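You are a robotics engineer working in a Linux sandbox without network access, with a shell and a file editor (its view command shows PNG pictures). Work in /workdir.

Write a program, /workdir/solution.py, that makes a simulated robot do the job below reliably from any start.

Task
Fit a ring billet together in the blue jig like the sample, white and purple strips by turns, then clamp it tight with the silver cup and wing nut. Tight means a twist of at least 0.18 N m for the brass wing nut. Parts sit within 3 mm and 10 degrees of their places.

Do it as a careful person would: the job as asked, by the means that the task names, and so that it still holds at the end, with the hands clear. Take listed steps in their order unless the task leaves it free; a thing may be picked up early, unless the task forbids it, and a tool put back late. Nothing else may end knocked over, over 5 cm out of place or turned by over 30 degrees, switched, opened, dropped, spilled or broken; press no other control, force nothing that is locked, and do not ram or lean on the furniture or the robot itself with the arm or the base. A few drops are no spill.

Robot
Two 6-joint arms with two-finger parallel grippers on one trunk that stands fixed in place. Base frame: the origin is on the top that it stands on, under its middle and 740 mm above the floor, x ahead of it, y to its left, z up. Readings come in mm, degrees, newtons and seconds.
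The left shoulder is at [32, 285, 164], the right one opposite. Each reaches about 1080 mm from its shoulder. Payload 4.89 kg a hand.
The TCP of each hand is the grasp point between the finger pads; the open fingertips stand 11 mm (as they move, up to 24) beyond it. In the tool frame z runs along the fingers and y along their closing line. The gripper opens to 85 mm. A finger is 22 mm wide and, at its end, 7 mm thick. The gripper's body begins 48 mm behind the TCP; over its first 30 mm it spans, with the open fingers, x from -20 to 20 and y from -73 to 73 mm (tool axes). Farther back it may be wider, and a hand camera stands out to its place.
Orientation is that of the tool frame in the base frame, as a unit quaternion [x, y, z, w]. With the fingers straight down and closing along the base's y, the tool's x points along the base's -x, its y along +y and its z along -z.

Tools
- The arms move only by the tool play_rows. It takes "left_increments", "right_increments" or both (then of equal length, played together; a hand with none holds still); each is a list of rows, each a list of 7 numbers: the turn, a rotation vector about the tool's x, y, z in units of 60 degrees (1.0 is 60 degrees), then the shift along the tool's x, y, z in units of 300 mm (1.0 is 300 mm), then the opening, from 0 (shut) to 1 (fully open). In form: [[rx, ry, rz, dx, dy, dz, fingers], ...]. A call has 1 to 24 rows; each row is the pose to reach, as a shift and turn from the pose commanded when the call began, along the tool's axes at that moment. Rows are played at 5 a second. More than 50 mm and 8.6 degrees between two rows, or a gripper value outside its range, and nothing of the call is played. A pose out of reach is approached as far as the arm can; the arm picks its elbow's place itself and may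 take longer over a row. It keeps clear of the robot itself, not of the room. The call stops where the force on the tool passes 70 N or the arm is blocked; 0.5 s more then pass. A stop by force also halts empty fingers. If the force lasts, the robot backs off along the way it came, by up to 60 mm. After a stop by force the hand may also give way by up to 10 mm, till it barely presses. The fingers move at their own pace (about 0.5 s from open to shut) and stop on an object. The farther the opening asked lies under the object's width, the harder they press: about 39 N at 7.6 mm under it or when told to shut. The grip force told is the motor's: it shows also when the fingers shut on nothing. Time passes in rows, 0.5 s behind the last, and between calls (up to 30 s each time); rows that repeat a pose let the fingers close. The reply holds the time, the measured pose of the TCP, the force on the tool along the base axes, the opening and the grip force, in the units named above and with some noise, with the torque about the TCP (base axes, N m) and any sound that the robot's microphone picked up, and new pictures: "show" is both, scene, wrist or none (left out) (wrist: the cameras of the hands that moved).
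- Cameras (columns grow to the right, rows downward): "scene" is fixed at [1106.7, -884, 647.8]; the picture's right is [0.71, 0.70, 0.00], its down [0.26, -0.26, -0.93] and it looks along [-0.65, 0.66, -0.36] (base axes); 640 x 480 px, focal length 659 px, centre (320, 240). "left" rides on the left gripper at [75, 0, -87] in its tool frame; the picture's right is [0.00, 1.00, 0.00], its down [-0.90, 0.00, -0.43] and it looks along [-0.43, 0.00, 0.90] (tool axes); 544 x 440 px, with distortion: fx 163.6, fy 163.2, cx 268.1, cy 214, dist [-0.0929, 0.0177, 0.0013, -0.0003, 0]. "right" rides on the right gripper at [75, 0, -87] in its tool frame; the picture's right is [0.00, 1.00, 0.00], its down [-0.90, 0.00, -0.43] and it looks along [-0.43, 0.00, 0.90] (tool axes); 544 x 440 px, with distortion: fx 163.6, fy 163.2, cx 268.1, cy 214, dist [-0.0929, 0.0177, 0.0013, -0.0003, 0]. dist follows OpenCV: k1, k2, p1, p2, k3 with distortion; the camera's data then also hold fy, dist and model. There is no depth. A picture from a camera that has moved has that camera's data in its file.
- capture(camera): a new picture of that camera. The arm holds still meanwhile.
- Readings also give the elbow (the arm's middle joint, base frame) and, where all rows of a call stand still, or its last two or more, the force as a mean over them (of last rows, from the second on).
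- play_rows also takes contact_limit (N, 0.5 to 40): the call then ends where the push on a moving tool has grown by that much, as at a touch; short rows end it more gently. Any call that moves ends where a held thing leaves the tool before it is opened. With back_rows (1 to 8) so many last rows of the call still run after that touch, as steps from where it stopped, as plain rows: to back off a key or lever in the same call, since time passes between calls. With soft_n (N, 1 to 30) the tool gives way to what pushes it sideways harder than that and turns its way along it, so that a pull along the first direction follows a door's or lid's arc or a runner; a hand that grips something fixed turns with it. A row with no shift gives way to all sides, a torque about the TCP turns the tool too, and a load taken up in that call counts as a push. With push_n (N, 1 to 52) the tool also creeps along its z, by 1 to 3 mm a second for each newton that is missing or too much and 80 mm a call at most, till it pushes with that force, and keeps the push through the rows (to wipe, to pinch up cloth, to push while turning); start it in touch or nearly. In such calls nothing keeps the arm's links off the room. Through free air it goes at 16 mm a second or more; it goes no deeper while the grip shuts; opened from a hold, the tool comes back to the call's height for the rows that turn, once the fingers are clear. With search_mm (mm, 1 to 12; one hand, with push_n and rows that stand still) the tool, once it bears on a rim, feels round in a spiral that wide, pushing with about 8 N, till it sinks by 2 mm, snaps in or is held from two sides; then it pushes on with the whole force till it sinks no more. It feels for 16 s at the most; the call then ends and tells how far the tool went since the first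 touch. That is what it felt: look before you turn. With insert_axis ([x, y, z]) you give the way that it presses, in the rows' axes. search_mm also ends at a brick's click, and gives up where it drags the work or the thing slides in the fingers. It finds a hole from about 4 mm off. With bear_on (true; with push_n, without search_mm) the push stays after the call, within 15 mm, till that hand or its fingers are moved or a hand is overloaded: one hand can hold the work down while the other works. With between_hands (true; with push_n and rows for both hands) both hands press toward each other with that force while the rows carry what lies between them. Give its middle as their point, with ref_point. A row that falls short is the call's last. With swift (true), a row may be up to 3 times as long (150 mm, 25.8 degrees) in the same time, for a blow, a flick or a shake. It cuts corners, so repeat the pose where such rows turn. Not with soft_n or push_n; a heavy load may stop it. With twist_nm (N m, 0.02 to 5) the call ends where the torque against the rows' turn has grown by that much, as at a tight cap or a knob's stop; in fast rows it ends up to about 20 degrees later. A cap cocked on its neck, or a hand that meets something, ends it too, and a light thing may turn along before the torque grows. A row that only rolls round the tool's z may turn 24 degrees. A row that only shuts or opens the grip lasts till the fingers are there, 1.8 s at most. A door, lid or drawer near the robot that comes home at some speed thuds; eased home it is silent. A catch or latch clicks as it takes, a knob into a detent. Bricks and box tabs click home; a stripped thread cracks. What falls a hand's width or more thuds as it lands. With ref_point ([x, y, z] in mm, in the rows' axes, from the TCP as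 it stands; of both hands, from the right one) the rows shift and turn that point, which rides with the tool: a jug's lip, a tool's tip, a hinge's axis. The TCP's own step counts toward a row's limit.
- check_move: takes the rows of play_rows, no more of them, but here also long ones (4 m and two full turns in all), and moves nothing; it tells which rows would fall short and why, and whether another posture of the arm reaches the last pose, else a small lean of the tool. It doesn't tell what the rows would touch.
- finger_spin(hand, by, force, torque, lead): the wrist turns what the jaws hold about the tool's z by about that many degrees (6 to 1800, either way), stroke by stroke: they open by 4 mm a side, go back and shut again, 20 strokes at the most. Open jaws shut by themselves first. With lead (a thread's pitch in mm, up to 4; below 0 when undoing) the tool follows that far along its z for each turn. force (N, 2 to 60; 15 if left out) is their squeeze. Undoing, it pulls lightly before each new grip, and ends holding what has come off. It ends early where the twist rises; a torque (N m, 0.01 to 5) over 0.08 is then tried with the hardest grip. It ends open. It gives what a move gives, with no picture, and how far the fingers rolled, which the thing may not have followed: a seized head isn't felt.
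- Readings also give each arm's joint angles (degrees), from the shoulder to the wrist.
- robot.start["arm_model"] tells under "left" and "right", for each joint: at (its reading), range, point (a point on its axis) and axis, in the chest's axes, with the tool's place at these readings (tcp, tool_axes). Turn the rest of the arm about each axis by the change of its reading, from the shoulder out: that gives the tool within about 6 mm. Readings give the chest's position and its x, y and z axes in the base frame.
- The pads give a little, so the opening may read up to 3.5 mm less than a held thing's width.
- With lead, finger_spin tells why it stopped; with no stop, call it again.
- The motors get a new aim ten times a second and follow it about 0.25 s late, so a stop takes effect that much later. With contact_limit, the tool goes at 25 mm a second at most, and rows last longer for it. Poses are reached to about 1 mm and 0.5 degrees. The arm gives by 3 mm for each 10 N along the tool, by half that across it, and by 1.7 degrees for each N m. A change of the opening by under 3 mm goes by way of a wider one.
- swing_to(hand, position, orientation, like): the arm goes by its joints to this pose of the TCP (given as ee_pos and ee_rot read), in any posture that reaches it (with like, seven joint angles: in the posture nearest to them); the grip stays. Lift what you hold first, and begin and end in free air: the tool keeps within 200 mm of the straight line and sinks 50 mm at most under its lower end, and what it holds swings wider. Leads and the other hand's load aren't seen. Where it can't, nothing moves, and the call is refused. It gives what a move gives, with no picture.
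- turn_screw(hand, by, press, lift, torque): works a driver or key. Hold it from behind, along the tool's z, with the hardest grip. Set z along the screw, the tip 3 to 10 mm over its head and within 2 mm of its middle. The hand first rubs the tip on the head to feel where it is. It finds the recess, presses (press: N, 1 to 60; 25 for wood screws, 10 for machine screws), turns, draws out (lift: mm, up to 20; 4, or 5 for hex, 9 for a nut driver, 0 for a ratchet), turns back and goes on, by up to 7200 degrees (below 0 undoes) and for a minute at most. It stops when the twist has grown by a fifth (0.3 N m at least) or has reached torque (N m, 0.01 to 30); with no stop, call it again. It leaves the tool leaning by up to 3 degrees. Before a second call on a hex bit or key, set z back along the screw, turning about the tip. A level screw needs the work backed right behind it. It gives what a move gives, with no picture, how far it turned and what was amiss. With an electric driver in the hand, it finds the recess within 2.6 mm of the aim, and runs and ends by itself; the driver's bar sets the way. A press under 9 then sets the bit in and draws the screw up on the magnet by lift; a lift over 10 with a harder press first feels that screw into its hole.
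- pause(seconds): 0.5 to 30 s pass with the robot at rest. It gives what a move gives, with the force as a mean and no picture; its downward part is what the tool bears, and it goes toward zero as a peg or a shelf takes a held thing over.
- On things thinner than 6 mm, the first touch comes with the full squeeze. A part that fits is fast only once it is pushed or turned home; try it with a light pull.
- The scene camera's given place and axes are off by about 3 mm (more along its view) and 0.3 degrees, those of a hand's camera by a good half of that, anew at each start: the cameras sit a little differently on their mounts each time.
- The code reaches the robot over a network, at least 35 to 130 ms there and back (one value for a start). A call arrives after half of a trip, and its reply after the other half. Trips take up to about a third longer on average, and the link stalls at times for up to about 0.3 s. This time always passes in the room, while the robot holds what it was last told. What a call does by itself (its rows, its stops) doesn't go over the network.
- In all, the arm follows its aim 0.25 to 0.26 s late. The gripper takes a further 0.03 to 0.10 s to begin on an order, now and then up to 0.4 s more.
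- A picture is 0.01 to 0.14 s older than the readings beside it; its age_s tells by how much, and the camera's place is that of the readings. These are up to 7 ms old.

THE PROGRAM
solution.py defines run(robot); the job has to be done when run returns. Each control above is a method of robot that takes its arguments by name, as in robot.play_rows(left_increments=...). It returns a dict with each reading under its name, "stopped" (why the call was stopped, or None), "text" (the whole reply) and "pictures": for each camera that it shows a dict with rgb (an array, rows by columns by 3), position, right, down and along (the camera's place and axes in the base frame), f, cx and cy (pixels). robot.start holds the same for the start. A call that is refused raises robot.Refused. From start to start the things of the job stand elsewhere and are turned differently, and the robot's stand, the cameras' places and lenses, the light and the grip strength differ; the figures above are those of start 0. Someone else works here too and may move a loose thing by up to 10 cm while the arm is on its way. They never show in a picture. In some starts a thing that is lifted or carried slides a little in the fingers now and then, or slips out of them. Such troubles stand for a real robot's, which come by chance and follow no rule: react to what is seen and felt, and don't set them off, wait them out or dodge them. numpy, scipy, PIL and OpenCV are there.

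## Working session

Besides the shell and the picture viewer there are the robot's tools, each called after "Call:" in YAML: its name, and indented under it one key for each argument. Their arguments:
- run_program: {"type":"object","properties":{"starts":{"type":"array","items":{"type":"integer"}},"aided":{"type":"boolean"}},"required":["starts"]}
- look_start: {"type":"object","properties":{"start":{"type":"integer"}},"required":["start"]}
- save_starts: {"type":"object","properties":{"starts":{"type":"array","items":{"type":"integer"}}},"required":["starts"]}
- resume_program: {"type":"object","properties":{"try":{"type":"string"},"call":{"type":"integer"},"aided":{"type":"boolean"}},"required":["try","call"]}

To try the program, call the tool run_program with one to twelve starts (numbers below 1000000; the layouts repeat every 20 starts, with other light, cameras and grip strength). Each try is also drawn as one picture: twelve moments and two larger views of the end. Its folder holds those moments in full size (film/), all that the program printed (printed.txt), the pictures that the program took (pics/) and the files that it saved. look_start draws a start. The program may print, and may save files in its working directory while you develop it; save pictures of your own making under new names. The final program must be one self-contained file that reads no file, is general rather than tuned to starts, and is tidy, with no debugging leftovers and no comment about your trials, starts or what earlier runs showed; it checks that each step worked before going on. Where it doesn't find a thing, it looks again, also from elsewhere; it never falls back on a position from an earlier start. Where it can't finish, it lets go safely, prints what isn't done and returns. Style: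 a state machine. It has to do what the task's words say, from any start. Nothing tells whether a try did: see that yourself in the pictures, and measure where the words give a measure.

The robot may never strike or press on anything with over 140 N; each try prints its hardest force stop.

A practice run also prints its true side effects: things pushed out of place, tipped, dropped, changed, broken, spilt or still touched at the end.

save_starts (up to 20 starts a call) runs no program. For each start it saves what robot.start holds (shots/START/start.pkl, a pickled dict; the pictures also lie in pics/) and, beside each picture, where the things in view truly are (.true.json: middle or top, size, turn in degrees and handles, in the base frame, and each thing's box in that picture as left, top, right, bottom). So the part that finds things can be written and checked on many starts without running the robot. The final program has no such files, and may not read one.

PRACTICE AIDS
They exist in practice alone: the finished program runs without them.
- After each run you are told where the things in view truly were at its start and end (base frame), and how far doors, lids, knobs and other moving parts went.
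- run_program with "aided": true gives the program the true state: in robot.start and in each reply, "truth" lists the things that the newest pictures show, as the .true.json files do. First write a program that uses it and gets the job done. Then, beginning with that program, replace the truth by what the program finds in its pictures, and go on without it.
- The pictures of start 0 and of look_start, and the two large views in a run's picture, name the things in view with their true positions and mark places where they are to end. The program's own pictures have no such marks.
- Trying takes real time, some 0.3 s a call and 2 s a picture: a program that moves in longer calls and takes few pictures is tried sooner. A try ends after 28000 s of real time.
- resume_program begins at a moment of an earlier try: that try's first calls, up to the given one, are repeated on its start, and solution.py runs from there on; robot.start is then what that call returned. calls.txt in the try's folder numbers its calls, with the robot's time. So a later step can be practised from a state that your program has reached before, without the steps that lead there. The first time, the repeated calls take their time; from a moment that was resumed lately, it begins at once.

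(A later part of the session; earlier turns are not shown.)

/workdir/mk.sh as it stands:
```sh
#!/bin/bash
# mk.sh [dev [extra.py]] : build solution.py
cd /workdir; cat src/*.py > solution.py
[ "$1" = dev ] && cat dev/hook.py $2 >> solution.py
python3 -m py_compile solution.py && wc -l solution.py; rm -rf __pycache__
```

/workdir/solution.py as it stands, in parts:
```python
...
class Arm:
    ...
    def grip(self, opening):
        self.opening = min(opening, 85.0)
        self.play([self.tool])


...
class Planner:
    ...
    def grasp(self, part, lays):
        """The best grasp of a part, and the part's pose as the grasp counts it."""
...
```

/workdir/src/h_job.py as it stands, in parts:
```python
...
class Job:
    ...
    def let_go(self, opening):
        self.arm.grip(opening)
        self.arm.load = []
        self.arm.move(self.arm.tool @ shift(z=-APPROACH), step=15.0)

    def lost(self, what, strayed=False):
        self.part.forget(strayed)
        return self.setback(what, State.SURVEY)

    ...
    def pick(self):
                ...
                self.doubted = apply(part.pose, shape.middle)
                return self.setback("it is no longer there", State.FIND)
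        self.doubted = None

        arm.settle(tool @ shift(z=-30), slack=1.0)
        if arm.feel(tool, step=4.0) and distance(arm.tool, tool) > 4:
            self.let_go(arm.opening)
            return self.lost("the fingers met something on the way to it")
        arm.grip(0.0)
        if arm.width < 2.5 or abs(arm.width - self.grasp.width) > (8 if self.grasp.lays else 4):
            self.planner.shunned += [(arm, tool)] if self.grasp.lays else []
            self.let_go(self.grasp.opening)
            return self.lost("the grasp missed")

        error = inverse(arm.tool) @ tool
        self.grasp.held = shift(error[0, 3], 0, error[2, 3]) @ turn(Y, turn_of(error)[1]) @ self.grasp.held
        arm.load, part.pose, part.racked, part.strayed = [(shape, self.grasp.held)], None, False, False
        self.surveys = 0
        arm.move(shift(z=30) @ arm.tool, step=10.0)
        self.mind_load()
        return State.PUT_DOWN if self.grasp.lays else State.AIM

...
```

```bash
cd /workdir && cat dev/ed.py && python3 - <<'E'
import re
p='src/h_job.py'; s=open(p).read()
old="""        arm.grip(0.0)
        if arm.width < 2.5 or abs(arm.width - self.grasp.width) > (8 if self.grasp.lays else 4):
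            self.planner.shunned += [(arm, tool)] if self.grasp.lays else []
            self.let_go(self.grasp.opening)
            return self.lost("the grasp missed")
"""
new="""        for opening in sorted({max(self.grasp.width - 12, 0), 0}, reverse=True):  # empty fingers lengthen as they shut
            arm.grip(opening)
            if arm.width < 2.5 or abs(arm.width - self.grasp.width) > (8 if self.grasp.lays else 4):
                self.planner.shunned += [(arm, tool)] if self.grasp.lays else []
                self.let_go(self.grasp.opening)
                return self.lost("the grasp missed")
"""
assert old in s
open(p,'w').write(s.replace(old,new))
E
./mk.sh; awk 'length>120' solution.py; cat src/a_head.py src/c_things.py
```

```text
def sub(f,*pairs):
    f='/workdir/'+(f if '/' in f else 'src/'+f); s=open(f).read()
    for a,b in pairs:
        assert s.count(a)>=1,(f,a)
        s=s.replace(a,b)
    open(f,'w').write(s)
def between(f,a,b,new):
    f='/workdir/'+(f if '/' in f else 'src/'+f); s=open(f).read(); i=s.index(a); j=s.index(b,i+1) if b else len(s)
    open(f,'w').write(s[:i]+new+s[j:])
1797 solution.py
"""Fit a ring billet together in its jig and clamp it with the cup and the wing nut.

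Every part is found by fitting a model of its edges to camera pictures.  Lengths are in mm, angles
in degrees, and a pose is a 4 x 4 matrix in the base frame unless its name says otherwise.
"""
from copy import copy
from dataclasses import dataclass, replace
from enum import Enum, auto
from functools import cached_property, lru_cache
from itertools import product
from operator import itemgetter
from typing import Callable

import cv2
import numpy as np
from scipy import ndimage
from scipy.spatial import ConvexHull
from scipy.spatial.transform import Rotation

X, Y, Z = np.eye(3)
HANDS = ("left", "right")
FIRST = itemgetter(0)
SURE = 0.2     # the likeness from which a thing counts as seen
LIKELY = 0.11  # that likeness where the thing is expected


# ---------------------------------------------------------------------------------------------
# Poses
# ---------------------------------------------------------------------------------------------

def pose_of(position=(0, 0, 0), axes=np.eye(3)):
    pose = np.eye(4)
    pose[:3, :3], pose[:3, 3] = axes, position
    return pose


def shift(x=0.0, y=0.0, z=0.0):
    return pose_of((x, y, z))


def turn(axis, angle=1.0):
    return pose_of(axes=cv2.Rodrigues(np.radians(np.asarray(axis, float) * angle))[0])


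def inverse(pose):
    return pose_of(-pose[:3, :3].T @ pose[:3, 3], pose[:3, :3].T)


def apply(pose, points):
    return np.asarray(points, float) @ pose[:3, :3].T + pose[:3, 3]


def nudge(pose, step):
    """The pose shifted by step[:3] and turned by step[3:], both along its own axes."""
    return pose @ pose_of(step[:3]) @ turn(step[3:])


def turn_of(pose):
    return Rotation.from_matrix(pose[:3, :3]).as_rotvec(degrees=True)


def unit(vectors):
    return vectors / (np.linalg.norm(vectors, axis=-1, keepdims=True) + 1e-12)


def angle_between(a, b):
    return float(np.degrees(np.arccos(np.clip(unit(a) @ unit(b), -1, 1))))


def tilt_of(pose):
    return angle_between(pose[:3, 2], Z)


def heading(vector):
    return float(np.degrees(np.arctan2(vector[1], vector[0])))


def wrap(angle, period=360.0):
    return (angle + period / 2) % period - period / 2


def distance(a, b):
    return float(np.linalg.norm(a[:3, 3] - b[:3, 3]))


def turn_between(a, b):
    return float(np.linalg.norm(turn_of(inverse(a) @ b)))


def about(pivot, angle):
    """The motion that turns things round the pivot's z."""
    return pivot @ turn(Z, angle) @ inverse(pivot)


def line(start, end, step, turn_step=8.0):
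    """Evenly spaced poses on the straight way from start (left out) to end."""
    way = inverse(start) @ end
    count = int(np.ceil(max(distance(start, end) / step, turn_between(start, end) / turn_step, 1)))
    return [nudge(start, np.r_[way[:3, 3], turn_of(way)] * (i + 1) / count) for i in range(count)]


# ---------------------------------------------------------------------------------------------
# The things of the job.  A part's origin is the middle of its foot, and its z is its axis.
# ---------------------------------------------------------------------------------------------

# In the board's frame:
BOARD_TOP, RACK_TOP = 9.0, 31.0
BOARD_SPAN, RACK_SPAN = ((-85, 85), (-240, 240)), ((-52, 42), (-228, -92))
BENCH_SPAN = ((-330, 212), (-560, 520))
ROOM_CORNER = (-582, -680)  # the wall behind the bench and the shelf to its right
RACK_HOLES = list(product((22, -32), (-115, -160, -205)))
FREE_PLACES = ((-5, -137), (15, 130), (135, 0), (135, -150), (135, 150), (-140, 0), (0, -310))
SAMPLE_PLACE = (-50, 200, BOARD_TOP)

# Above the jig's foot:
DISC_TOP, COLLAR_TOP, CORE_TOP, CUP_SEAT, NUT_SEAT, STUD_TOP = 16.0, 46.0, 76.0, 82.0, 97.0, 110.0

DISC_RADIUS, SLOT_RADIUS, CORE_LENGTH, STRIP_LENGTH, THREAD_PITCH = 58.0, 14.4, 60.0, 74.0, 1.25
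# In the core's frame, a strip that stands on the collar's rim and leans into a slot:
ON_COLLAR = shift(19.6, 0, 29.8) @ turn(Y, -11)

WING = np.array([(r, y, z) for r, z in ((7, 3.8), (19.5, 9.2), (20.7, 18), (19, 20), (13, 20), (7, 11.5))
                 for y in (-1.7, 1.7)])
TOOTH = np.array([(x, side * y, z) for x, y in ((10.1, 0.9), (17.3, 5.0), (17.9, 1.7))
                  for side in (-1, 1) for z in (0.4, CORE_LENGTH - 0.4)])

BOARD = Shape([box(*BOARD_SPAN, (0, BOARD_TOP)), box(*RACK_SPAN, (BOARD_TOP, RACK_TOP))], spacing=5)
MAST = Shape([lathe((54, 0), (54, 85), sides=12), box((-115, 80), (-28, 28), (80, 110)),
              np.vstack([box((x - 20, x + 20), (-20, 20), [z]) for x, z in ((-10, 100), (-120, 600))])], spacing=10)
SAMPLE = Shape([lathe((19, 0), (19, STRIP_LENGTH), sides=16)], spacing=5)
JIG = Shape([lathe((56.5, 0), (DISC_RADIUS, 1.5), (DISC_RADIUS, DISC_TOP - 1.5), (56.5, DISC_TOP), sides=64),
             lathe((24, DISC_TOP), (24, COLLAR_TOP), sides=40),
             lathe((5, DISC_TOP), (5, CORE_TOP), sides=16),
             lathe((3.9, CORE_TOP), (3.9, STUD_TOP - 0.8), (3.1, STUD_TOP), sides=16)], spacing=3)
DISC = Shape([lathe((DISC_RADIUS, 0), (DISC_RADIUS, DISC_TOP), sides=24)], spacing=5)
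POST = Shape([lathe((radius, DISC_TOP), (radius, top), sides=16)
              for radius, top in ((24.2, COLLAR_TOP), (4.1, STUD_TOP))], spacing=5)
CORE = Shape([lathe((10.3, 0), (10.3, CORE_LENGTH), sides=36)]
             + [apply(turn(Z, angle), TOOTH) for angle in range(30, 360, 60)],
             rings=[(5.8, 0, -1), (5.8, CORE_LENGTH, 1)], spacing=2)
STRIP = Shape([box((-3.8, 3.8), (-3.8, 3.8), (0, STRIP_LENGTH))])
STRIP_HEAD = Shape([box((-3.8, 3.8), (-3.8, 3.8), (STRIP_LENGTH - 2, STRIP_LENGTH))], spacing=0.5)
CUP = Shape([lathe((23.8, 0), (23.8, 14), (22.8, 15), sides=48)],
            rings=[(4.6, 15, 1), (22.8, 15, 1), (19.5, 0, -1)])
NUT = Shape([lathe((8, 0), (8, 12)), WING, WING * (-1, 1, 1)], rings=[(4.3, 0, -1), (4.3, 12, 1)])


def ramp(values, zero, one):
    return np.clip((values - zero) / (one - zero), 0, 1)


# A tint tells from 0 to 1 how well each pixel of a view suits a material.
def blue(view):
    return ramp(view.cool - view.red, 0.45, 0.62)


def pale_wood(view):
    return ramp(view.red, 0.02, -0.1) * ramp(view.cool, 0.3, 0.2) * ramp(view.light, -0.1, 0.15)


def black(view):
    sheen = ramp(view.light, 0.2, -0.2) * ramp(view.cool - view.red, 0.2, 0.4)
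    return view.odd * np.maximum(ramp(view.light, -0.6, -1.0), sheen)


def silver(view):
    return view.odd * ramp(view.cool, 0.06, 0.2) * ramp(view.red, -0.02, -0.12) * ramp(view.light, -1.0, -0.6)


def brass(view):
    glint = ramp(view.red, -0.03, -0.12) * ramp(view.cool - 0.2 * view.light, 0.2, 0.1)
    return view.odd * np.maximum(ramp(view.cool, 0.03, -0.1), glint) * ramp(view.light, -1.5, -1.0)


def purple(view):
    return view.odd * ramp(view.cool + view.red, 0.18, 0.34) * ramp(view.red, -0.14, -0.04)


def white(view):
    pale = ramp(view.red + 0.3 * np.minimum(view.light, 0), 0.06, -0.02)  # shaded sides look warmer
    return view.odd * pale * ramp(view.cool, 0.3, 0.2) * ramp(view.light, -1.3, -0.9)


def spun(lies, period, step):
    return [turn(Z, angle) @ lie for lie in lies for angle in range(0, period, step)]


def across(radius, z, step):
    """Pairs of opposite points round a part's axis."""
    return [apply(spin, [(0, -radius, z), (0, radius, z)]) for spin in spun(UPRIGHT, 180, step)]


@dataclass(eq=False)
class Kind:
    name: str
    shape: Shape
    tint: Callable
    rests: list    # the ways in which it can lie on the flat
    leans: list    # the ways in which it can lean on something
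    pinches: list  # pairs of points at which the pads can hold it to fit it
    lays: list     # groups of ways in which it can be put down for a new grasp, the most useful first
    ends: list     # the turns end for end that leave it as it was
    entry: float   # its foot's height over the jig's foot where it meets the work
    caught: float  # that height from which it can no longer fall off
    seat: float    # that height once it is home
    fall: float    # how far it may be left to slide home by itself

    def lays_from(self, pose):
        """Its lays, and last of all the way that it lies at this pose."""
        return [*self.lays, [pose_of(axes=pose[:3, :3])]]

    def by_head(self):
        """This kind, cut down to what tells it apart where it stands in the rack or in the jig."""
        if self.shape is not STRIP:
            return self
        return replace(self, shape=STRIP_HEAD, tint=pale_wood if self.tint is white else self.tint)


def tipped(tilts, step):
    return [turn(X, tilt) @ spin for tilt in tilts for spin in spun(UPRIGHT, 360, step)]


def strip_kind(name, tint):
    return Kind(name, STRIP, tint,
                rests=spun(UPRIGHT, 90, 15) + spun([turn(X, 90)], 180, 4),
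                leans=spun([turn(X, tilt) for tilt in (83, 78, 72, 64, 54, 42, 28, 13)], 360, 6),
                pinches=across(3.8, STRIP_LENGTH - 11, 90), lays=[UPRIGHT, tipped([90], 90)],
                ends=UPRIGHT + [shift(z=STRIP_LENGTH) @ turn(X, 180)],
                entry=CORE_TOP, caught=COLLAR_TOP - 2, seat=DISC_TOP, fall=28)


UPRIGHT = [np.eye(4)]
WHITE_STRIP, PURPLE_STRIP = strip_kind("white strip", white), strip_kind("purple strip", purple)
BLACK_CORE = Kind("core", CORE, black,
                  rests=spun(UPRIGHT, 60, 10) + spun([turn(Y, 90)], 180, 6),
                  leans=spun([turn(Y, tilt) for tilt in (76, 55, 20)], 360, 12),
                  pinches=across(17.5, CORE_LENGTH - 14, 30), lays=[UPRIGHT, tipped([90], 30)],
                  ends=UPRIGHT + [shift(z=CORE_LENGTH) @ turn(X, 180)],
                  entry=STUD_TOP, caught=CORE_TOP - 5, seat=DISC_TOP, fall=14)
SILVER_CUP = Kind("cup", CUP, silver,
                  rests=UPRIGHT + [turn(X, 180)] + spun([turn(X, 90)], 360, 12),
                  leans=(spun([turn(X, tilt) for tilt in (20, 40, 140, 160)], 360, 30)
                         + spun([turn(X, 70), turn(X, 110)], 360, 12)),
                  pinches=across(23.8, 11.5, 15),
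                  lays=[UPRIGHT + tipped([30, 52], 15), tipped([90], 15), [turn(X, 180)]],
                  ends=UPRIGHT, entry=STUD_TOP - 8, caught=CUP_SEAT + 11, seat=CUP_SEAT, fall=4)
WING_NUT = Kind("wing nut", NUT, brass,
                rests=(spun(UPRIGHT, 180, 10)
                       + spun([turn(X, 128)] + [turn(X, 90) @ turn(Z, roll) for roll in (-18, 18)], 360, 10)),
                leans=spun([turn(X, tilt) @ spin for tilt in (18, 42) for spin in spun(UPRIGHT, 180, 45)]
                           + [turn(X, 66), turn(X, 155)], 360, 12),
                pinches=across(8, 10.5, 180), lays=[UPRIGHT + tipped([12, 22], 45), tipped([90], 180)],
                ends=UPRIGHT, entry=STUD_TOP, caught=STUD_TOP + 1, seat=STUD_TOP - 5, fall=1)


@dataclass(eq=False)
class Part:
    kind: Kind
    pose: np.ndarray = None     # None while its place is unknown
    racked: bool = False
    fitted: bool = False
    strayed: bool = False       # whether it left the fingers unbidden
    leads: tuple = ()           # further poses at which it may be
    setbacks: int = 0

    def forget(self, strayed=False):
        self.pose, self.racked, self.fitted, self.strayed = None, False, False, self.strayed or strayed


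def fingertip(opening):
    """How far the fingertips stand beyond the TCP; they swing on links 57 mm long."""
    return float(np.sqrt(57.15 ** 2 - (opening / 2 - 5.6) ** 2) - 32.75)


def finger_solids(opening, margin=0.0):
    """The pads, the fingers' backs, their linkages and the palm, in the tool frame."""
    half, tip = opening / 2, fingertip(opening)
    pad = np.vstack([box((-x, x), (half, half + 7 + margin), [tip - back])
                     for x, back in ((7, 0), (9.8, 1.2), (11, 4), (11, 38))])
    back = box((-7.5, 7.5), (half + 6, half + 13 + margin), (tip - 38, tip - 7 + margin))
    linkage = np.vstack([box((-14, 14), (half, half + 18), [tip - 38]),
                         box((-19, 19), (half + 1, half + 32), [tip - 47]),
                         box((-20, 20), (5, 70), [-80]),
                         box((-15, 15), [66 + half / 5], [-55])]) + (0, margin, 2 * margin)
    return ([solid * (1, side, 1) for solid in (pad, back, linkage) for side in (-1, 1)]
            + [np.vstack([box((-20, 20), (-20, 20), [-48]), box((-20, 20), (-42, 42), (-78, -100))])])


@lru_cache(maxsize=None)
def finger_shape(opening):
    return Shape(finger_solids(opening))


@lru_cache(maxsize=None)
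def hand_shape(*openings):
    """The room that the hand needs at these openings, with its camera and its wrist."""
    return Shape([solid for opening in openings for solid in finger_solids(opening, margin=1.2)]
                 + [box((0, 104), (-22, 22), (-129, -78)), box((-62, 0), (-28, 28), (-125, -79)),
                    lathe((44, -92), (44, -290), sides=12)])
```

Call:
run_program:
  starts: [301,302,304,306,307,309,310,313,314,315,317,319]

```text
start 301: the program ran to its end; ended at 565 s after 389 calls; force stops 0; side effects: none; picture: runs/024_start301/film.png
truly, at the start (base frame, mm): blue billet jig middle [282.0, 60.0, 64.0], turned 90.0 degrees; slotted black core middle [420.0, 235.0, 30.0], turned -111.0 degrees; white maple strip middle [304.0, -145.0, 46.0], turned 90.0 degrees; purple purpleheart strip middle [304.0, -100.0, 46.0], turned 90.0 degrees; white maple strip middle [250.0, -100.0, 46.0], turned 90.0 degrees; purple purpleheart strip middle [304.0, -55.0, 46.0], turned 90.0 degrees; white maple strip middle [250.0, -55.0, 46.0], turned 90.0 degrees; purple purpleheart strip middle [250.0, -145.0, 46.0], turned 90.0 degrees; silver clamp cup middle [452.0, 133.0, 8.0], turned -89.0 degrees; brass wing nut middle [352.0, 274.0, 19.0], turned -41.0 degrees; glued sample billet middle [232.0, 260.0, 46.0], turned 90.0 degrees; ring billet board middle [282.0, 60.0, 16.0], turned 90.0 degrees
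truly, at the end (base frame, mm): blue billet jig middle [281.0, 61.0, 64.0], turned 86.0 degrees; slotted black core middle [281.0, 61.0, 55.0], turned -153.0 degrees; white maple strip middle [281.0, 46.0, 62.0], turned 86.0 degrees; purple purpleheart strip middle [293.0, 53.0, 62.0], turned 147.0 degrees; white maple strip middle [294.0, 67.0, 62.0], turned 117.0 degrees; silver clamp cup middle [281.0, 61.0, 98.0], turned -106.0 degrees; brass wing nut middle [281.0, 61.0, 116.0], turned -92.0 degrees
core: in place
white strip: in place
purple strip: in place
white strip: in place
purple strip: in place
white strip: in place
purple strip: in place
cup: in place
Done: billet clamped with 0.27 N m

start 302: the program ran to its end; ended at 541 s after 375 calls; force stops 0; side effects: none; picture: runs/024_start302/film.png
truly, at the start (base frame, mm): blue billet jig middle [206.0, -47.0, 64.0], turned 45.0 degrees; slotted black core middle [373.0, -228.0, 30.0], turned 100.0 degrees; white maple strip middle [254.0, -245.0, 46.0], turned 90.0 degrees; purple purpleheart strip middle [254.0, -200.0, 46.0], turned 90.0 degrees; white maple strip middle [200.0, -200.0, 46.0], turned 90.0 degrees; purple purpleheart strip middle [254.0, -155.0, 46.0], turned 90.0 degrees; white maple strip middle [200.0, -155.0, 46.0], turned 90.0 degrees; purple purpleheart strip middle [200.0, -245.0, 46.0], turned 90.0 degrees; silver clamp cup middle [274.0, 72.0, 17.0], turned 90.0 degrees; brass wing nut middle [397.0, 143.0, 10.0], turned -163.0 degrees
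truly, at the end (base frame, mm): blue billet jig middle [206.0, -47.0, 64.0], turned 44.0 degrees; slotted black core middle [206.0, -47.0, 55.0], turned 131.0 degrees; white maple strip middle [221.0, -44.0, 62.0], turned 102.0 degrees; purple purpleheart strip middle [215.0, -58.0, 62.0], turned 37.0 degrees; silver clamp cup middle [207.0, -48.0, 98.0], turned 86.0 degrees; brass wing nut middle [206.0, -47.0, 116.0], turned -112.0 degrees
core: in place
white strip: in place
purple strip: in place
white strip: in place
purple strip: in place
white strip: in place
purple strip: in place
cup: in place
Done: billet clamped with 0.34 N m

start 304: the program ran to its end; ended at 564 s after 392 calls; force stops 0; side effects: none; picture: runs/024_start304/film.png
truly, at the start (base frame, mm): blue billet jig middle [332.0, 60.0, 64.0], turned 90.0 degrees; slotted black core middle [394.0, -34.0, 39.0], turned 173.0 degrees; white maple strip middle [354.0, -145.0, 46.0], turned 90.0 degrees; purple purpleheart strip middle [354.0, -100.0, 46.0], turned 90.0 degrees; white maple strip middle [300.0, -100.0, 46.0], turned 90.0 degrees; purple purpleheart strip middle [354.0, -55.0, 46.0], turned 90.0 degrees; white maple strip middle [300.0, -55.0, 46.0], turned 90.0 degrees; purple purpleheart strip middle [300.0, -145.0, 46.0], turned 90.0 degrees; silver clamp cup middle [402.0, 167.0, 17.0], turned -80.0 degrees; brass wing nut middle [499.0, 223.0, 10.0], turned 145.0 degrees; glued sample billet middle [282.0, 260.0, 46.0], turned 90.0 degrees; ring billet board middle [332.0, 60.0, 16.0], turned 90.0 degrees
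truly, at the end (base frame, mm): blue billet jig middle [333.0, 61.0, 64.0], turned 87.0 degrees; slotted black core middle [333.0, 61.0, 55.0], turned -177.0 degrees; white maple strip middle [326.0, 48.0, 62.0], turned 62.0 degrees; purple purpleheart strip middle [340.0, 49.0, 62.0], turned 122.0 degrees; white maple strip middle [347.0, 61.0, 62.0], turned 92.0 degrees; silver clamp cup middle [332.0, 61.0, 98.0], turned -100.0 degrees; brass wing nut middle [333.0, 61.0, 116.0], turned 70.0 degrees
core: in place
white strip: in place
purple strip: in place
white strip: in place
purple strip: in place
white strip: in place
purple strip: in place
cup: in place
Done: billet clamped with 0.31 N m

start 306: the program ran to its end; ended at 580 s after 390 calls; force stops 0; side effects: none; picture: runs/024_start306/film.png
truly, at the start (base frame, mm): blue billet jig middle [232.0, 110.0, 64.0], turned 90.0 degrees; slotted black core middle [399.0, 44.0, 30.0], turned -76.0 degrees; white maple strip middle [254.0, -95.0, 46.0], turned 90.0 degrees; purple purpleheart strip middle [254.0, -50.0, 46.0], turned 90.0 degrees; white maple strip middle [200.0, -50.0, 46.0], turned 90.0 degrees; purple purpleheart strip middle [254.0, -5.0, 46.0], turned 90.0 degrees; white maple strip middle [200.0, -5.0, 46.0], turned 90.0 degrees; purple purpleheart strip middle [200.0, -95.0, 46.0], turned 90.0 degrees; silver clamp cup middle [393.0, 136.0, 8.0], turned -42.0 degrees; brass wing nut middle [266.0, 338.0, 19.0], turned 163.0 degrees
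truly, at the end (base frame, mm): blue billet jig middle [232.0, 111.0, 64.0], turned 89.0 degrees; slotted black core middle [232.0, 110.0, 55.0], turned -89.0 degrees; white maple strip middle [244.0, 117.0, 62.0], turned 121.0 degrees; purple purpleheart strip middle [244.0, 103.0, 62.0], turned 61.0 degrees; white maple strip middle [219.0, 117.0, 62.0], turned 152.0 degrees; white maple strip middle [232.0, 96.0, 62.0], turned 90.0 degrees; silver clamp cup middle [232.0, 110.0, 98.0], turned -58.0 degrees; brass wing nut middle [232.0, 111.0, 116.0], turned -2.0 degrees
core: in place
white strip: in place
purple strip: in place
white strip: in place
purple strip: it stands proud
purple strip: in place
white strip: in place
purple strip: in place
cup: in place
Done: billet clamped with 0.29 N m

start 307: the program ran to its end; ended at 553 s after 376 calls; force stops 0; side effects: none; picture: runs/024_start307/film.png
truly, at the start (base frame, mm): blue billet jig middle [332.0, 10.0, 64.0], turned 90.0 degrees; slotted black core middle [475.0, 134.0, 30.0], turned -175.0 degrees; white maple strip middle [354.0, -195.0, 46.0], turned 90.0 degrees; purple purpleheart strip middle [354.0, -150.0, 46.0], turned 90.0 degrees; white maple strip middle [300.0, -150.0, 46.0], turned 90.0 degrees; purple purpleheart strip middle [354.0, -105.0, 46.0], turned 90.0 degrees; white maple strip middle [300.0, -105.0, 46.0], turned 90.0 degrees; purple purpleheart strip middle [300.0, -195.0, 46.0], turned 90.0 degrees; silver clamp cup middle [359.0, 123.0, 17.0], turned -83.0 degrees; brass wing nut middle [384.0, 241.0, 19.0], turned 71.0 degrees; glued sample billet middle [282.0, 210.0, 46.0], turned 90.0 degrees; ring billet board middle [332.0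, 10.0, 16.0], turned 90.0 degrees
truly, at the end (base frame, mm): blue billet jig middle [331.0, 10.0, 64.0], turned 89.0 degrees; slotted black core middle [331.0, 10.0, 55.0], turned 161.0 degrees; white maple strip middle [333.0, -4.0, 62.0], turned 101.0 degrees; purple purpleheart strip middle [344.0, 5.0, 62.0], turned 72.0 degrees; white maple strip middle [341.0, 19.0, 62.0], turned 132.0 degrees; silver clamp cup middle [331.0, 10.0, 98.0], turned -101.0 degrees; brass wing nut middle [331.0, 10.0, 116.0], turned -82.0 degrees
core: in place
white strip: in place
purple strip: in place
white strip: in place
purple strip: in place
white strip: in place
purple strip: in place
cup: in place
Done: billet clamped with 0.30 N m

start 309: the program ran to its end; ended at 560 s after 374 calls; force stops 0; side effects: none; picture: runs/024_start309/film.png
truly, at the start (base frame, mm): blue billet jig middle [303.0, 6.0, 64.0], turned 53.0 degrees; slotted black core middle [447.0, -46.0, 30.0], turned 88.0 degrees; white maple strip middle [354.0, -245.0, 46.0], turned 90.0 degrees; purple purpleheart strip middle [354.0, -200.0, 46.0], turned 90.0 degrees; white maple strip middle [300.0, -200.0, 46.0], turned 90.0 degrees; purple purpleheart strip middle [354.0, -155.0, 46.0], turned 90.0 degrees; white maple strip middle [300.0, -155.0, 46.0], turned 90.0 degrees; purple purpleheart strip middle [300.0, -245.0, 46.0], turned 90.0 degrees; silver clamp cup middle [483.0, 40.0, 8.0], turned -122.0 degrees; brass wing nut middle [382.0, 196.0, 19.0], turned 79.0 degrees; glued sample billet middle [282.0, 160.0, 46.0], turned 90.0 degrees
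truly, at the end (base frame, mm): blue billet jig middle [303.0, 6.0, 64.0], turned 52.0 degrees; slotted black core middle [303.0, 7.0, 55.0], turned 102.0 degrees; purple purpleheart strip middle [305.0, -8.0, 62.0], turned 101.0 degrees; white maple strip middle [316.0, 2.0, 62.0], turned 162.0 degrees; purple purpleheart strip middle [313.0, 16.0, 62.0], turned 131.0 degrees; silver clamp cup middle [302.0, 7.0, 98.0], turned -140.0 degrees; brass wing nut middle [303.0, 6.0, 116.0], turned 64.0 degrees
core: in place
white strip: in place
purple strip: in place
white strip: in place
purple strip: in place
white strip: in place
purple strip: in place
cup: in place
Done: billet clamped with 0.31 N m

start 310: the program ran to its end; ended at 565 s after 381 calls; force stops 0; side effects: none; picture: runs/024_start310/film.png
truly, at the start (base frame, mm): blue billet jig middle [232.0, -40.0, 64.0], turned 90.0 degrees; slotted black core middle [347.0, 45.0, 30.0], turned -21.0 degrees; white maple strip middle [254.0, -245.0, 46.0], turned 90.0 degrees; purple purpleheart strip middle [254.0, -200.0, 46.0], turned 90.0 degrees; white maple strip middle [200.0, -200.0, 46.0], turned 90.0 degrees; purple purpleheart strip middle [254.0, -155.0, 46.0], turned 90.0 degrees; white maple strip middle [200.0, -155.0, 46.0], turned 90.0 degrees; purple purpleheart strip middle [200.0, -245.0, 46.0], turned 90.0 degrees; silver clamp cup middle [274.0, 72.0, 17.0], turned 90.0 degrees; brass wing nut middle [188.0, 253.0, 10.0], turned 53.0 degrees; ring billet board middle [232.0, -40.0, 16.0], turned 90.0 degrees; glued sample billet middle [182.0, 160.0, 46.0], turned 90.0 degrees
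truly, at the end (base frame, mm): blue billet jig middle [233.0, -40.0, 64.0], turned 89.0 degrees; slotted black core middle [233.0, -40.0, 55.0], turned -45.0 degrees; purple purpleheart strip middle [229.0, -54.0, 62.0], turned 74.0 degrees; white maple strip middle [243.0, -50.0, 62.0], turned 136.0 degrees; purple purpleheart strip middle [247.0, -36.0, 62.0], turned 15.0 degrees; silver clamp cup middle [233.0, -40.0, 98.0], turned 85.0 degrees; brass wing nut middle [233.0, -40.0, 116.0], turned -105.0 degrees
core: in place
white strip: in place
purple strip: in place
white strip: in place
purple strip: in place
white strip: in place
purple strip: in place
cup: in place
wing nut: put down for a better grasp
Done: billet clamped with 0.28 N m

start 313: the program ran to its end; ended at 573 s after 395 calls; force stops 0; side effects: none; picture: runs/024_start313/film.png
truly, at the start (base frame, mm): blue billet jig middle [282.0, 60.0, 64.0], turned 90.0 degrees; slotted black core middle [159.0, 108.0, 30.0], turned 90.0 degrees; white maple strip middle [304.0, -145.0, 46.0], turned 90.0 degrees; purple purpleheart strip middle [304.0, -100.0, 46.0], turned 90.0 degrees; white maple strip middle [250.0, -100.0, 46.0], turned 90.0 degrees; purple purpleheart strip middle [304.0, -55.0, 46.0], turned 90.0 degrees; white maple strip middle [250.0, -55.0, 46.0], turned 90.0 degrees; purple purpleheart strip middle [250.0, -145.0, 46.0], turned 90.0 degrees; silver clamp cup middle [443.0, 155.0, 8.0], turned 96.0 degrees; brass wing nut middle [419.0, 256.0, 10.0], turned 54.0 degrees; glued sample billet middle [232.0, 260.0, 46.0], turned 90.0 degrees; ring billet board middle [282.0, 60.0, 16.0], turned 90.0 degrees
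truly, at the end (base frame, mm): blue billet jig middle [282.0, 61.0, 64.0], turned 89.0 degrees; slotted black core middle [282.0, 60.0, 55.0], turned 102.0 degrees; white maple strip middle [293.0, 70.0, 62.0], turned 131.0 degrees; purple purpleheart strip middle [296.0, 56.0, 62.0], turned 71.0 degrees; white maple strip middle [285.0, 46.0, 62.0], turned 100.0 degrees; silver clamp cup middle [283.0, 61.0, 98.0], turned 94.0 degrees; brass wing nut middle [282.0, 61.0, 116.0], turned 77.0 degrees
core: in place
white strip: in place
purple strip: in place
white strip: in place
purple strip: in place
white strip: in place
purple strip: in place
cup: in place
Done: billet clamped with 0.29 N m

start 314: the program ran to its end; ended at 626 s after 411 calls; force stops 0; side effects: none; picture: runs/024_start314/film.png
truly, at the start (base frame, mm): blue billet jig middle [353.0, 50.0, 64.0], turned -163.0 degrees; slotted black core middle [203.0, -15.0, 30.0], turned -115.0 degrees; white maple strip middle [354.0, -145.0, 46.0], turned 90.0 degrees; purple purpleheart strip middle [354.0, -100.0, 46.0], turned 90.0 degrees; white maple strip middle [300.0, -100.0, 46.0], turned 90.0 degrees; purple purpleheart strip middle [354.0, -55.0, 46.0], turned 90.0 degrees; white maple strip middle [300.0, -55.0, 46.0], turned 90.0 degrees; purple purpleheart strip middle [300.0, -145.0, 46.0], turned 90.0 degrees; silver clamp cup middle [491.0, 35.0, 8.0], turned 89.0 degrees; brass wing nut middle [426.0, 321.0, 8.0], turned -19.0 degrees; glued sample billet middle [282.0, 260.0, 46.0], turned 90.0 degrees; ring billet board middle [332.0, 60.0, 16.0], turned 90.0 degrees
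truly, at the end (base frame, mm): blue billet jig middle [352.0, 49.0, 64.0], turned -167.0 degrees; slotted black core middle [352.0, 49.0, 55.0], turned -94.0 degrees; purple purpleheart strip middle [351.0, 35.0, 62.0], turned 86.0 degrees; white maple strip middle [364.0, 41.0, 62.0], turned 56.0 degrees; purple purpleheart strip middle [365.0, 55.0, 62.0], turned 116.0 degrees; silver clamp cup middle [352.0, 49.0, 98.0], turned 73.0 degrees; brass wing nut middle [352.0, 49.0, 116.0], turned -97.0 degrees
core: in place
white strip: in place
purple strip: in place
white strip: in place
purple strip: in place
white strip: in place
purple strip: in place
cup: in place
wing nut: put down for a better grasp
Done: billet clamped with 0.30 N m

start 315: the program ran to its end; ended at 559 s after 388 calls; force stops 0; side effects: none; picture: runs/024_start315/film.png
truly, at the start (base frame, mm): blue billet jig middle [301.0, 100.0, 64.0], turned -92.0 degrees; slotted black core middle [486.0, 52.0, 30.0], turned -22.0 degrees; white maple strip middle [354.0, -145.0, 46.0], turned 90.0 degrees; purple purpleheart strip middle [354.0, -100.0, 46.0], turned 90.0 degrees; white maple strip middle [300.0, -100.0, 46.0], turned 90.0 degrees; purple purpleheart strip middle [354.0, -55.0, 46.0], turned 90.0 degrees; white maple strip middle [300.0, -55.0, 46.0], turned 90.0 degrees; purple purpleheart strip middle [300.0, -145.0, 46.0], turned 90.0 degrees; silver clamp cup middle [481.0, 139.0, 8.0], turned 79.0 degrees; brass wing nut middle [502.0, 263.0, 10.0], turned 37.0 degrees; glued sample billet middle [282.0, 260.0, 46.0], turned 90.0 degrees; ring billet board middle [332.0, 60.0, 16.0], turned 90.0 degrees
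truly, at the end (base frame, mm): blue billet jig middle [301.0, 100.0, 64.0], turned -93.0 degrees; slotted black core middle [300.0, 101.0, 55.0], turned -32.0 degrees; white maple strip middle [314.0, 107.0, 62.0], turned 118.0 degrees; white maple strip middle [300.0, 86.0, 62.0], turned 177.0 degrees; purple purpleheart strip middle [313.0, 93.0, 62.0], turned 148.0 degrees; silver clamp cup middle [301.0, 100.0, 98.0], turned 61.0 degrees; brass wing nut middle [301.0, 100.0, 116.0], turned 63.0 degrees
core: in place
white strip: in place
purple strip: in place
white strip: in place
purple strip: in place
white strip: in place
purple strip: in place
cup: in place
Done: billet clamped with 0.32 N m

start 317: the program ran to its end; ended at 537 s after 367 calls; force stops 0; side effects: none; picture: runs/024_start317/film.png
truly, at the start (base frame, mm): blue billet jig middle [276.0, 53.0, 64.0], turned 85.0 degrees; slotted black core middle [427.0, 15.0, 30.0], turned -45.0 degrees; white maple strip middle [304.0, -145.0, 46.0], turned 90.0 degrees; purple purpleheart strip middle [304.0, -100.0, 46.0], turned 90.0 degrees; white maple strip middle [250.0, -100.0, 46.0], turned 90.0 degrees; purple purpleheart strip middle [304.0, -55.0, 46.0], turned 90.0 degrees; white maple strip middle [250.0, -55.0, 46.0], turned 90.0 degrees; purple purpleheart strip middle [250.0, -145.0, 46.0], turned 90.0 degrees; silver clamp cup middle [446.0, 121.0, 8.0], turned -126.0 degrees; brass wing nut middle [415.0, 329.0, 10.0], turned -104.0 degrees; glued sample billet middle [232.0, 260.0, 46.0], turned 90.0 degrees; ring billet board middle [282.0, 60.0, 16.0], turned 90.0 degrees
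truly, at the end (base frame, mm): blue billet jig middle [276.0, 53.0, 64.0], turned 84.0 degrees; slotted black core middle [276.0, 54.0, 55.0], turned -48.0 degrees; white maple strip middle [290.0, 57.0, 62.0], turned 101.0 degrees; purple purpleheart strip middle [286.0, 43.0, 62.0], turned 41.0 degrees; white maple strip middle [271.0, 40.0, 62.0], turned 162.0 degrees; silver clamp cup middle [276.0, 54.0, 98.0], turned -144.0 degrees; brass wing nut middle [276.0, 53.0, 116.0], turned 89.0 degrees
core: in place
white strip: in place
purple strip: in place
white strip: in place
purple strip: in place
white strip: in place
purple strip: in place
cup: in place
Done: billet clamped with 0.28 N m

start 319: the program ran to its end; ended at 578 s after 382 calls; force stops 0; side effects: none; picture: runs/024_start319/film.png
truly, at the start (base frame, mm): blue billet jig middle [250.0, 21.0, 64.0], turned -179.0 degrees; slotted black core middle [169.0, -124.0, 30.0], turned -42.0 degrees; white maple strip middle [304.0, -195.0, 46.0], turned 90.0 degrees; purple purpleheart strip middle [304.0, -150.0, 46.0], turned 90.0 degrees; white maple strip middle [250.0, -150.0, 46.0], turned 90.0 degrees; purple purpleheart strip middle [304.0, -105.0, 46.0], turned 90.0 degrees; white maple strip middle [250.0, -105.0, 46.0], turned 90.0 degrees; purple purpleheart strip middle [250.0, -195.0, 46.0], turned 90.0 degrees; silver clamp cup middle [361.0, 149.0, 17.0], turned 126.0 degrees; brass wing nut middle [339.0, 270.0, 9.0], turned -14.0 degrees; glued sample billet middle [232.0, 210.0, 46.0], turned 90.0 degrees; ring billet board middle [282.0, 10.0, 16.0], turned 90.0 degrees
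truly, at the end (base frame, mm): blue billet jig middle [250.0, 21.0, 64.0], turned 180.0 degrees; slotted black core middle [250.0, 21.0, 55.0], turned -32.0 degrees; white maple strip middle [263.0, 28.0, 62.0], turned 118.0 degrees; purple purpleheart strip middle [262.0, 13.0, 62.0], turned 149.0 degrees; white maple strip middle [250.0, 6.0, 62.0], turned 89.0 degrees; silver clamp cup middle [250.0, 21.0, 98.0], turned 105.0 degrees; brass wing nut middle [250.0, 21.0, 116.0], turned 83.0 degrees
core: in place
white strip: in place
purple strip: in place
white strip: in place
purple strip: in place
white strip: in place
purple strip: in place
cup: in place
wing nut: put down for a better grasp
Done: billet clamped with 0.28 N m
```

View /workdir/runs/024_start306/film.png

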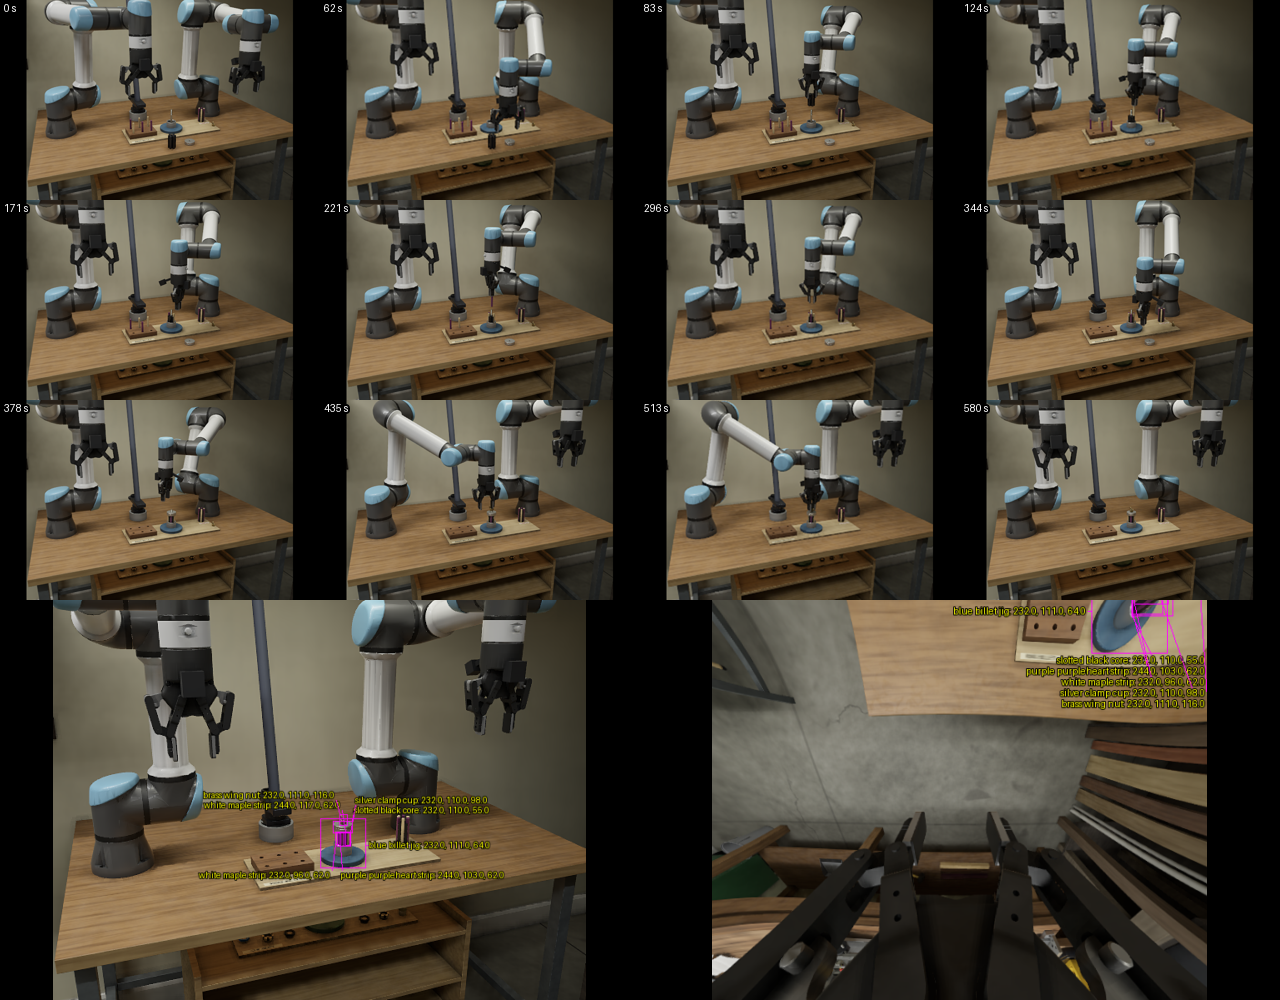

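```bash
cd /workdir && cp solution.py /tmp/sol_024.py && ls runs/024_start306 runs/024_start306/film
```

```text
runs/024_start306:
calls.txt
film
film.png
pics
printed.txt
solution.py

runs/024_start306/film:
00_0s.png
01_62s.png
02_83s.png
03_124s.png
04_171s.png
05_221s.png
06_296s.png
07_344s.png
08_378s.png
09_435s.png
10_513s.png
11_580s.png
```

```bash
cd /workdir; ls runs/024_start306/pics | tail -30; grep -n "" runs/024_start306/calls.txt | tail -40 | cut -c1-160; grep -l "left the tool" runs/024*/calls.txt
```

```text
291_left.json
291_left.png
292_scene.json
292_scene.png
294_left.json
294_left.png
296_left.json
296_left.png
297_scene.json
297_scene.png
300_right.json
300_right.png
301_scene.json
301_scene.png
311_scene.json
311_scene.png
312_right.json
312_right.png
324_right.json
324_right.png
326_right.json
326_right.png
327_scene.json
327_scene.png
420_right.json
420_right.png
422_right.json
422_right.png
423_scene.json
423_scene.png
351:351 516.6 s play_rows
352:352 517.6 s play_rows
353:353 518.6 s play_rows
354:354 519.8 s play_rows
355:355 522.2 s play_rows
356:356 523.6 s play_rows
357:357 525.8 s play_rows
358:358 526.8 s play_rows
359:359 527.8 s play_rows
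360:360 528.8 s play_rows
361:361 529.8 s play_rows
362:362 530.9 s play_rows
363:363 536.1 s play_rows
364:364 537.7 s play_rows
365:365 539.9 s play_rows
366:366 540.9 s play_rows
367:367 542.1 s play_rows
368:368 547.6 s play_rows
369:369 549.2 s play_rows
370:370 550.8 s play_rows
371:371 552.4 s play_rows
372:372 554.0 s play_rows
373:373 555.5 s play_rows
374:374 557.1 s play_rows
375:375 558.7 s play_rows
376:376 560.3 s play_rows
377:377 561.9 s play_rows
378:378 563.5 s play_rows
379:379 565.1 s play_rows
380:380 566.6 s play_rows
381:381 568.2 s play_rows
382:382 569.8 s play_rows
383:383 570.8 s play_rows
384:384 572.4 s play_rows
385:385 573.7 s play_rows
386:386 573.8 s capture
387:387 575.2 s play_rows
388:388 575.3 s capture
389:389 575.4 s capture
390:390 580.0 s play_rows
```

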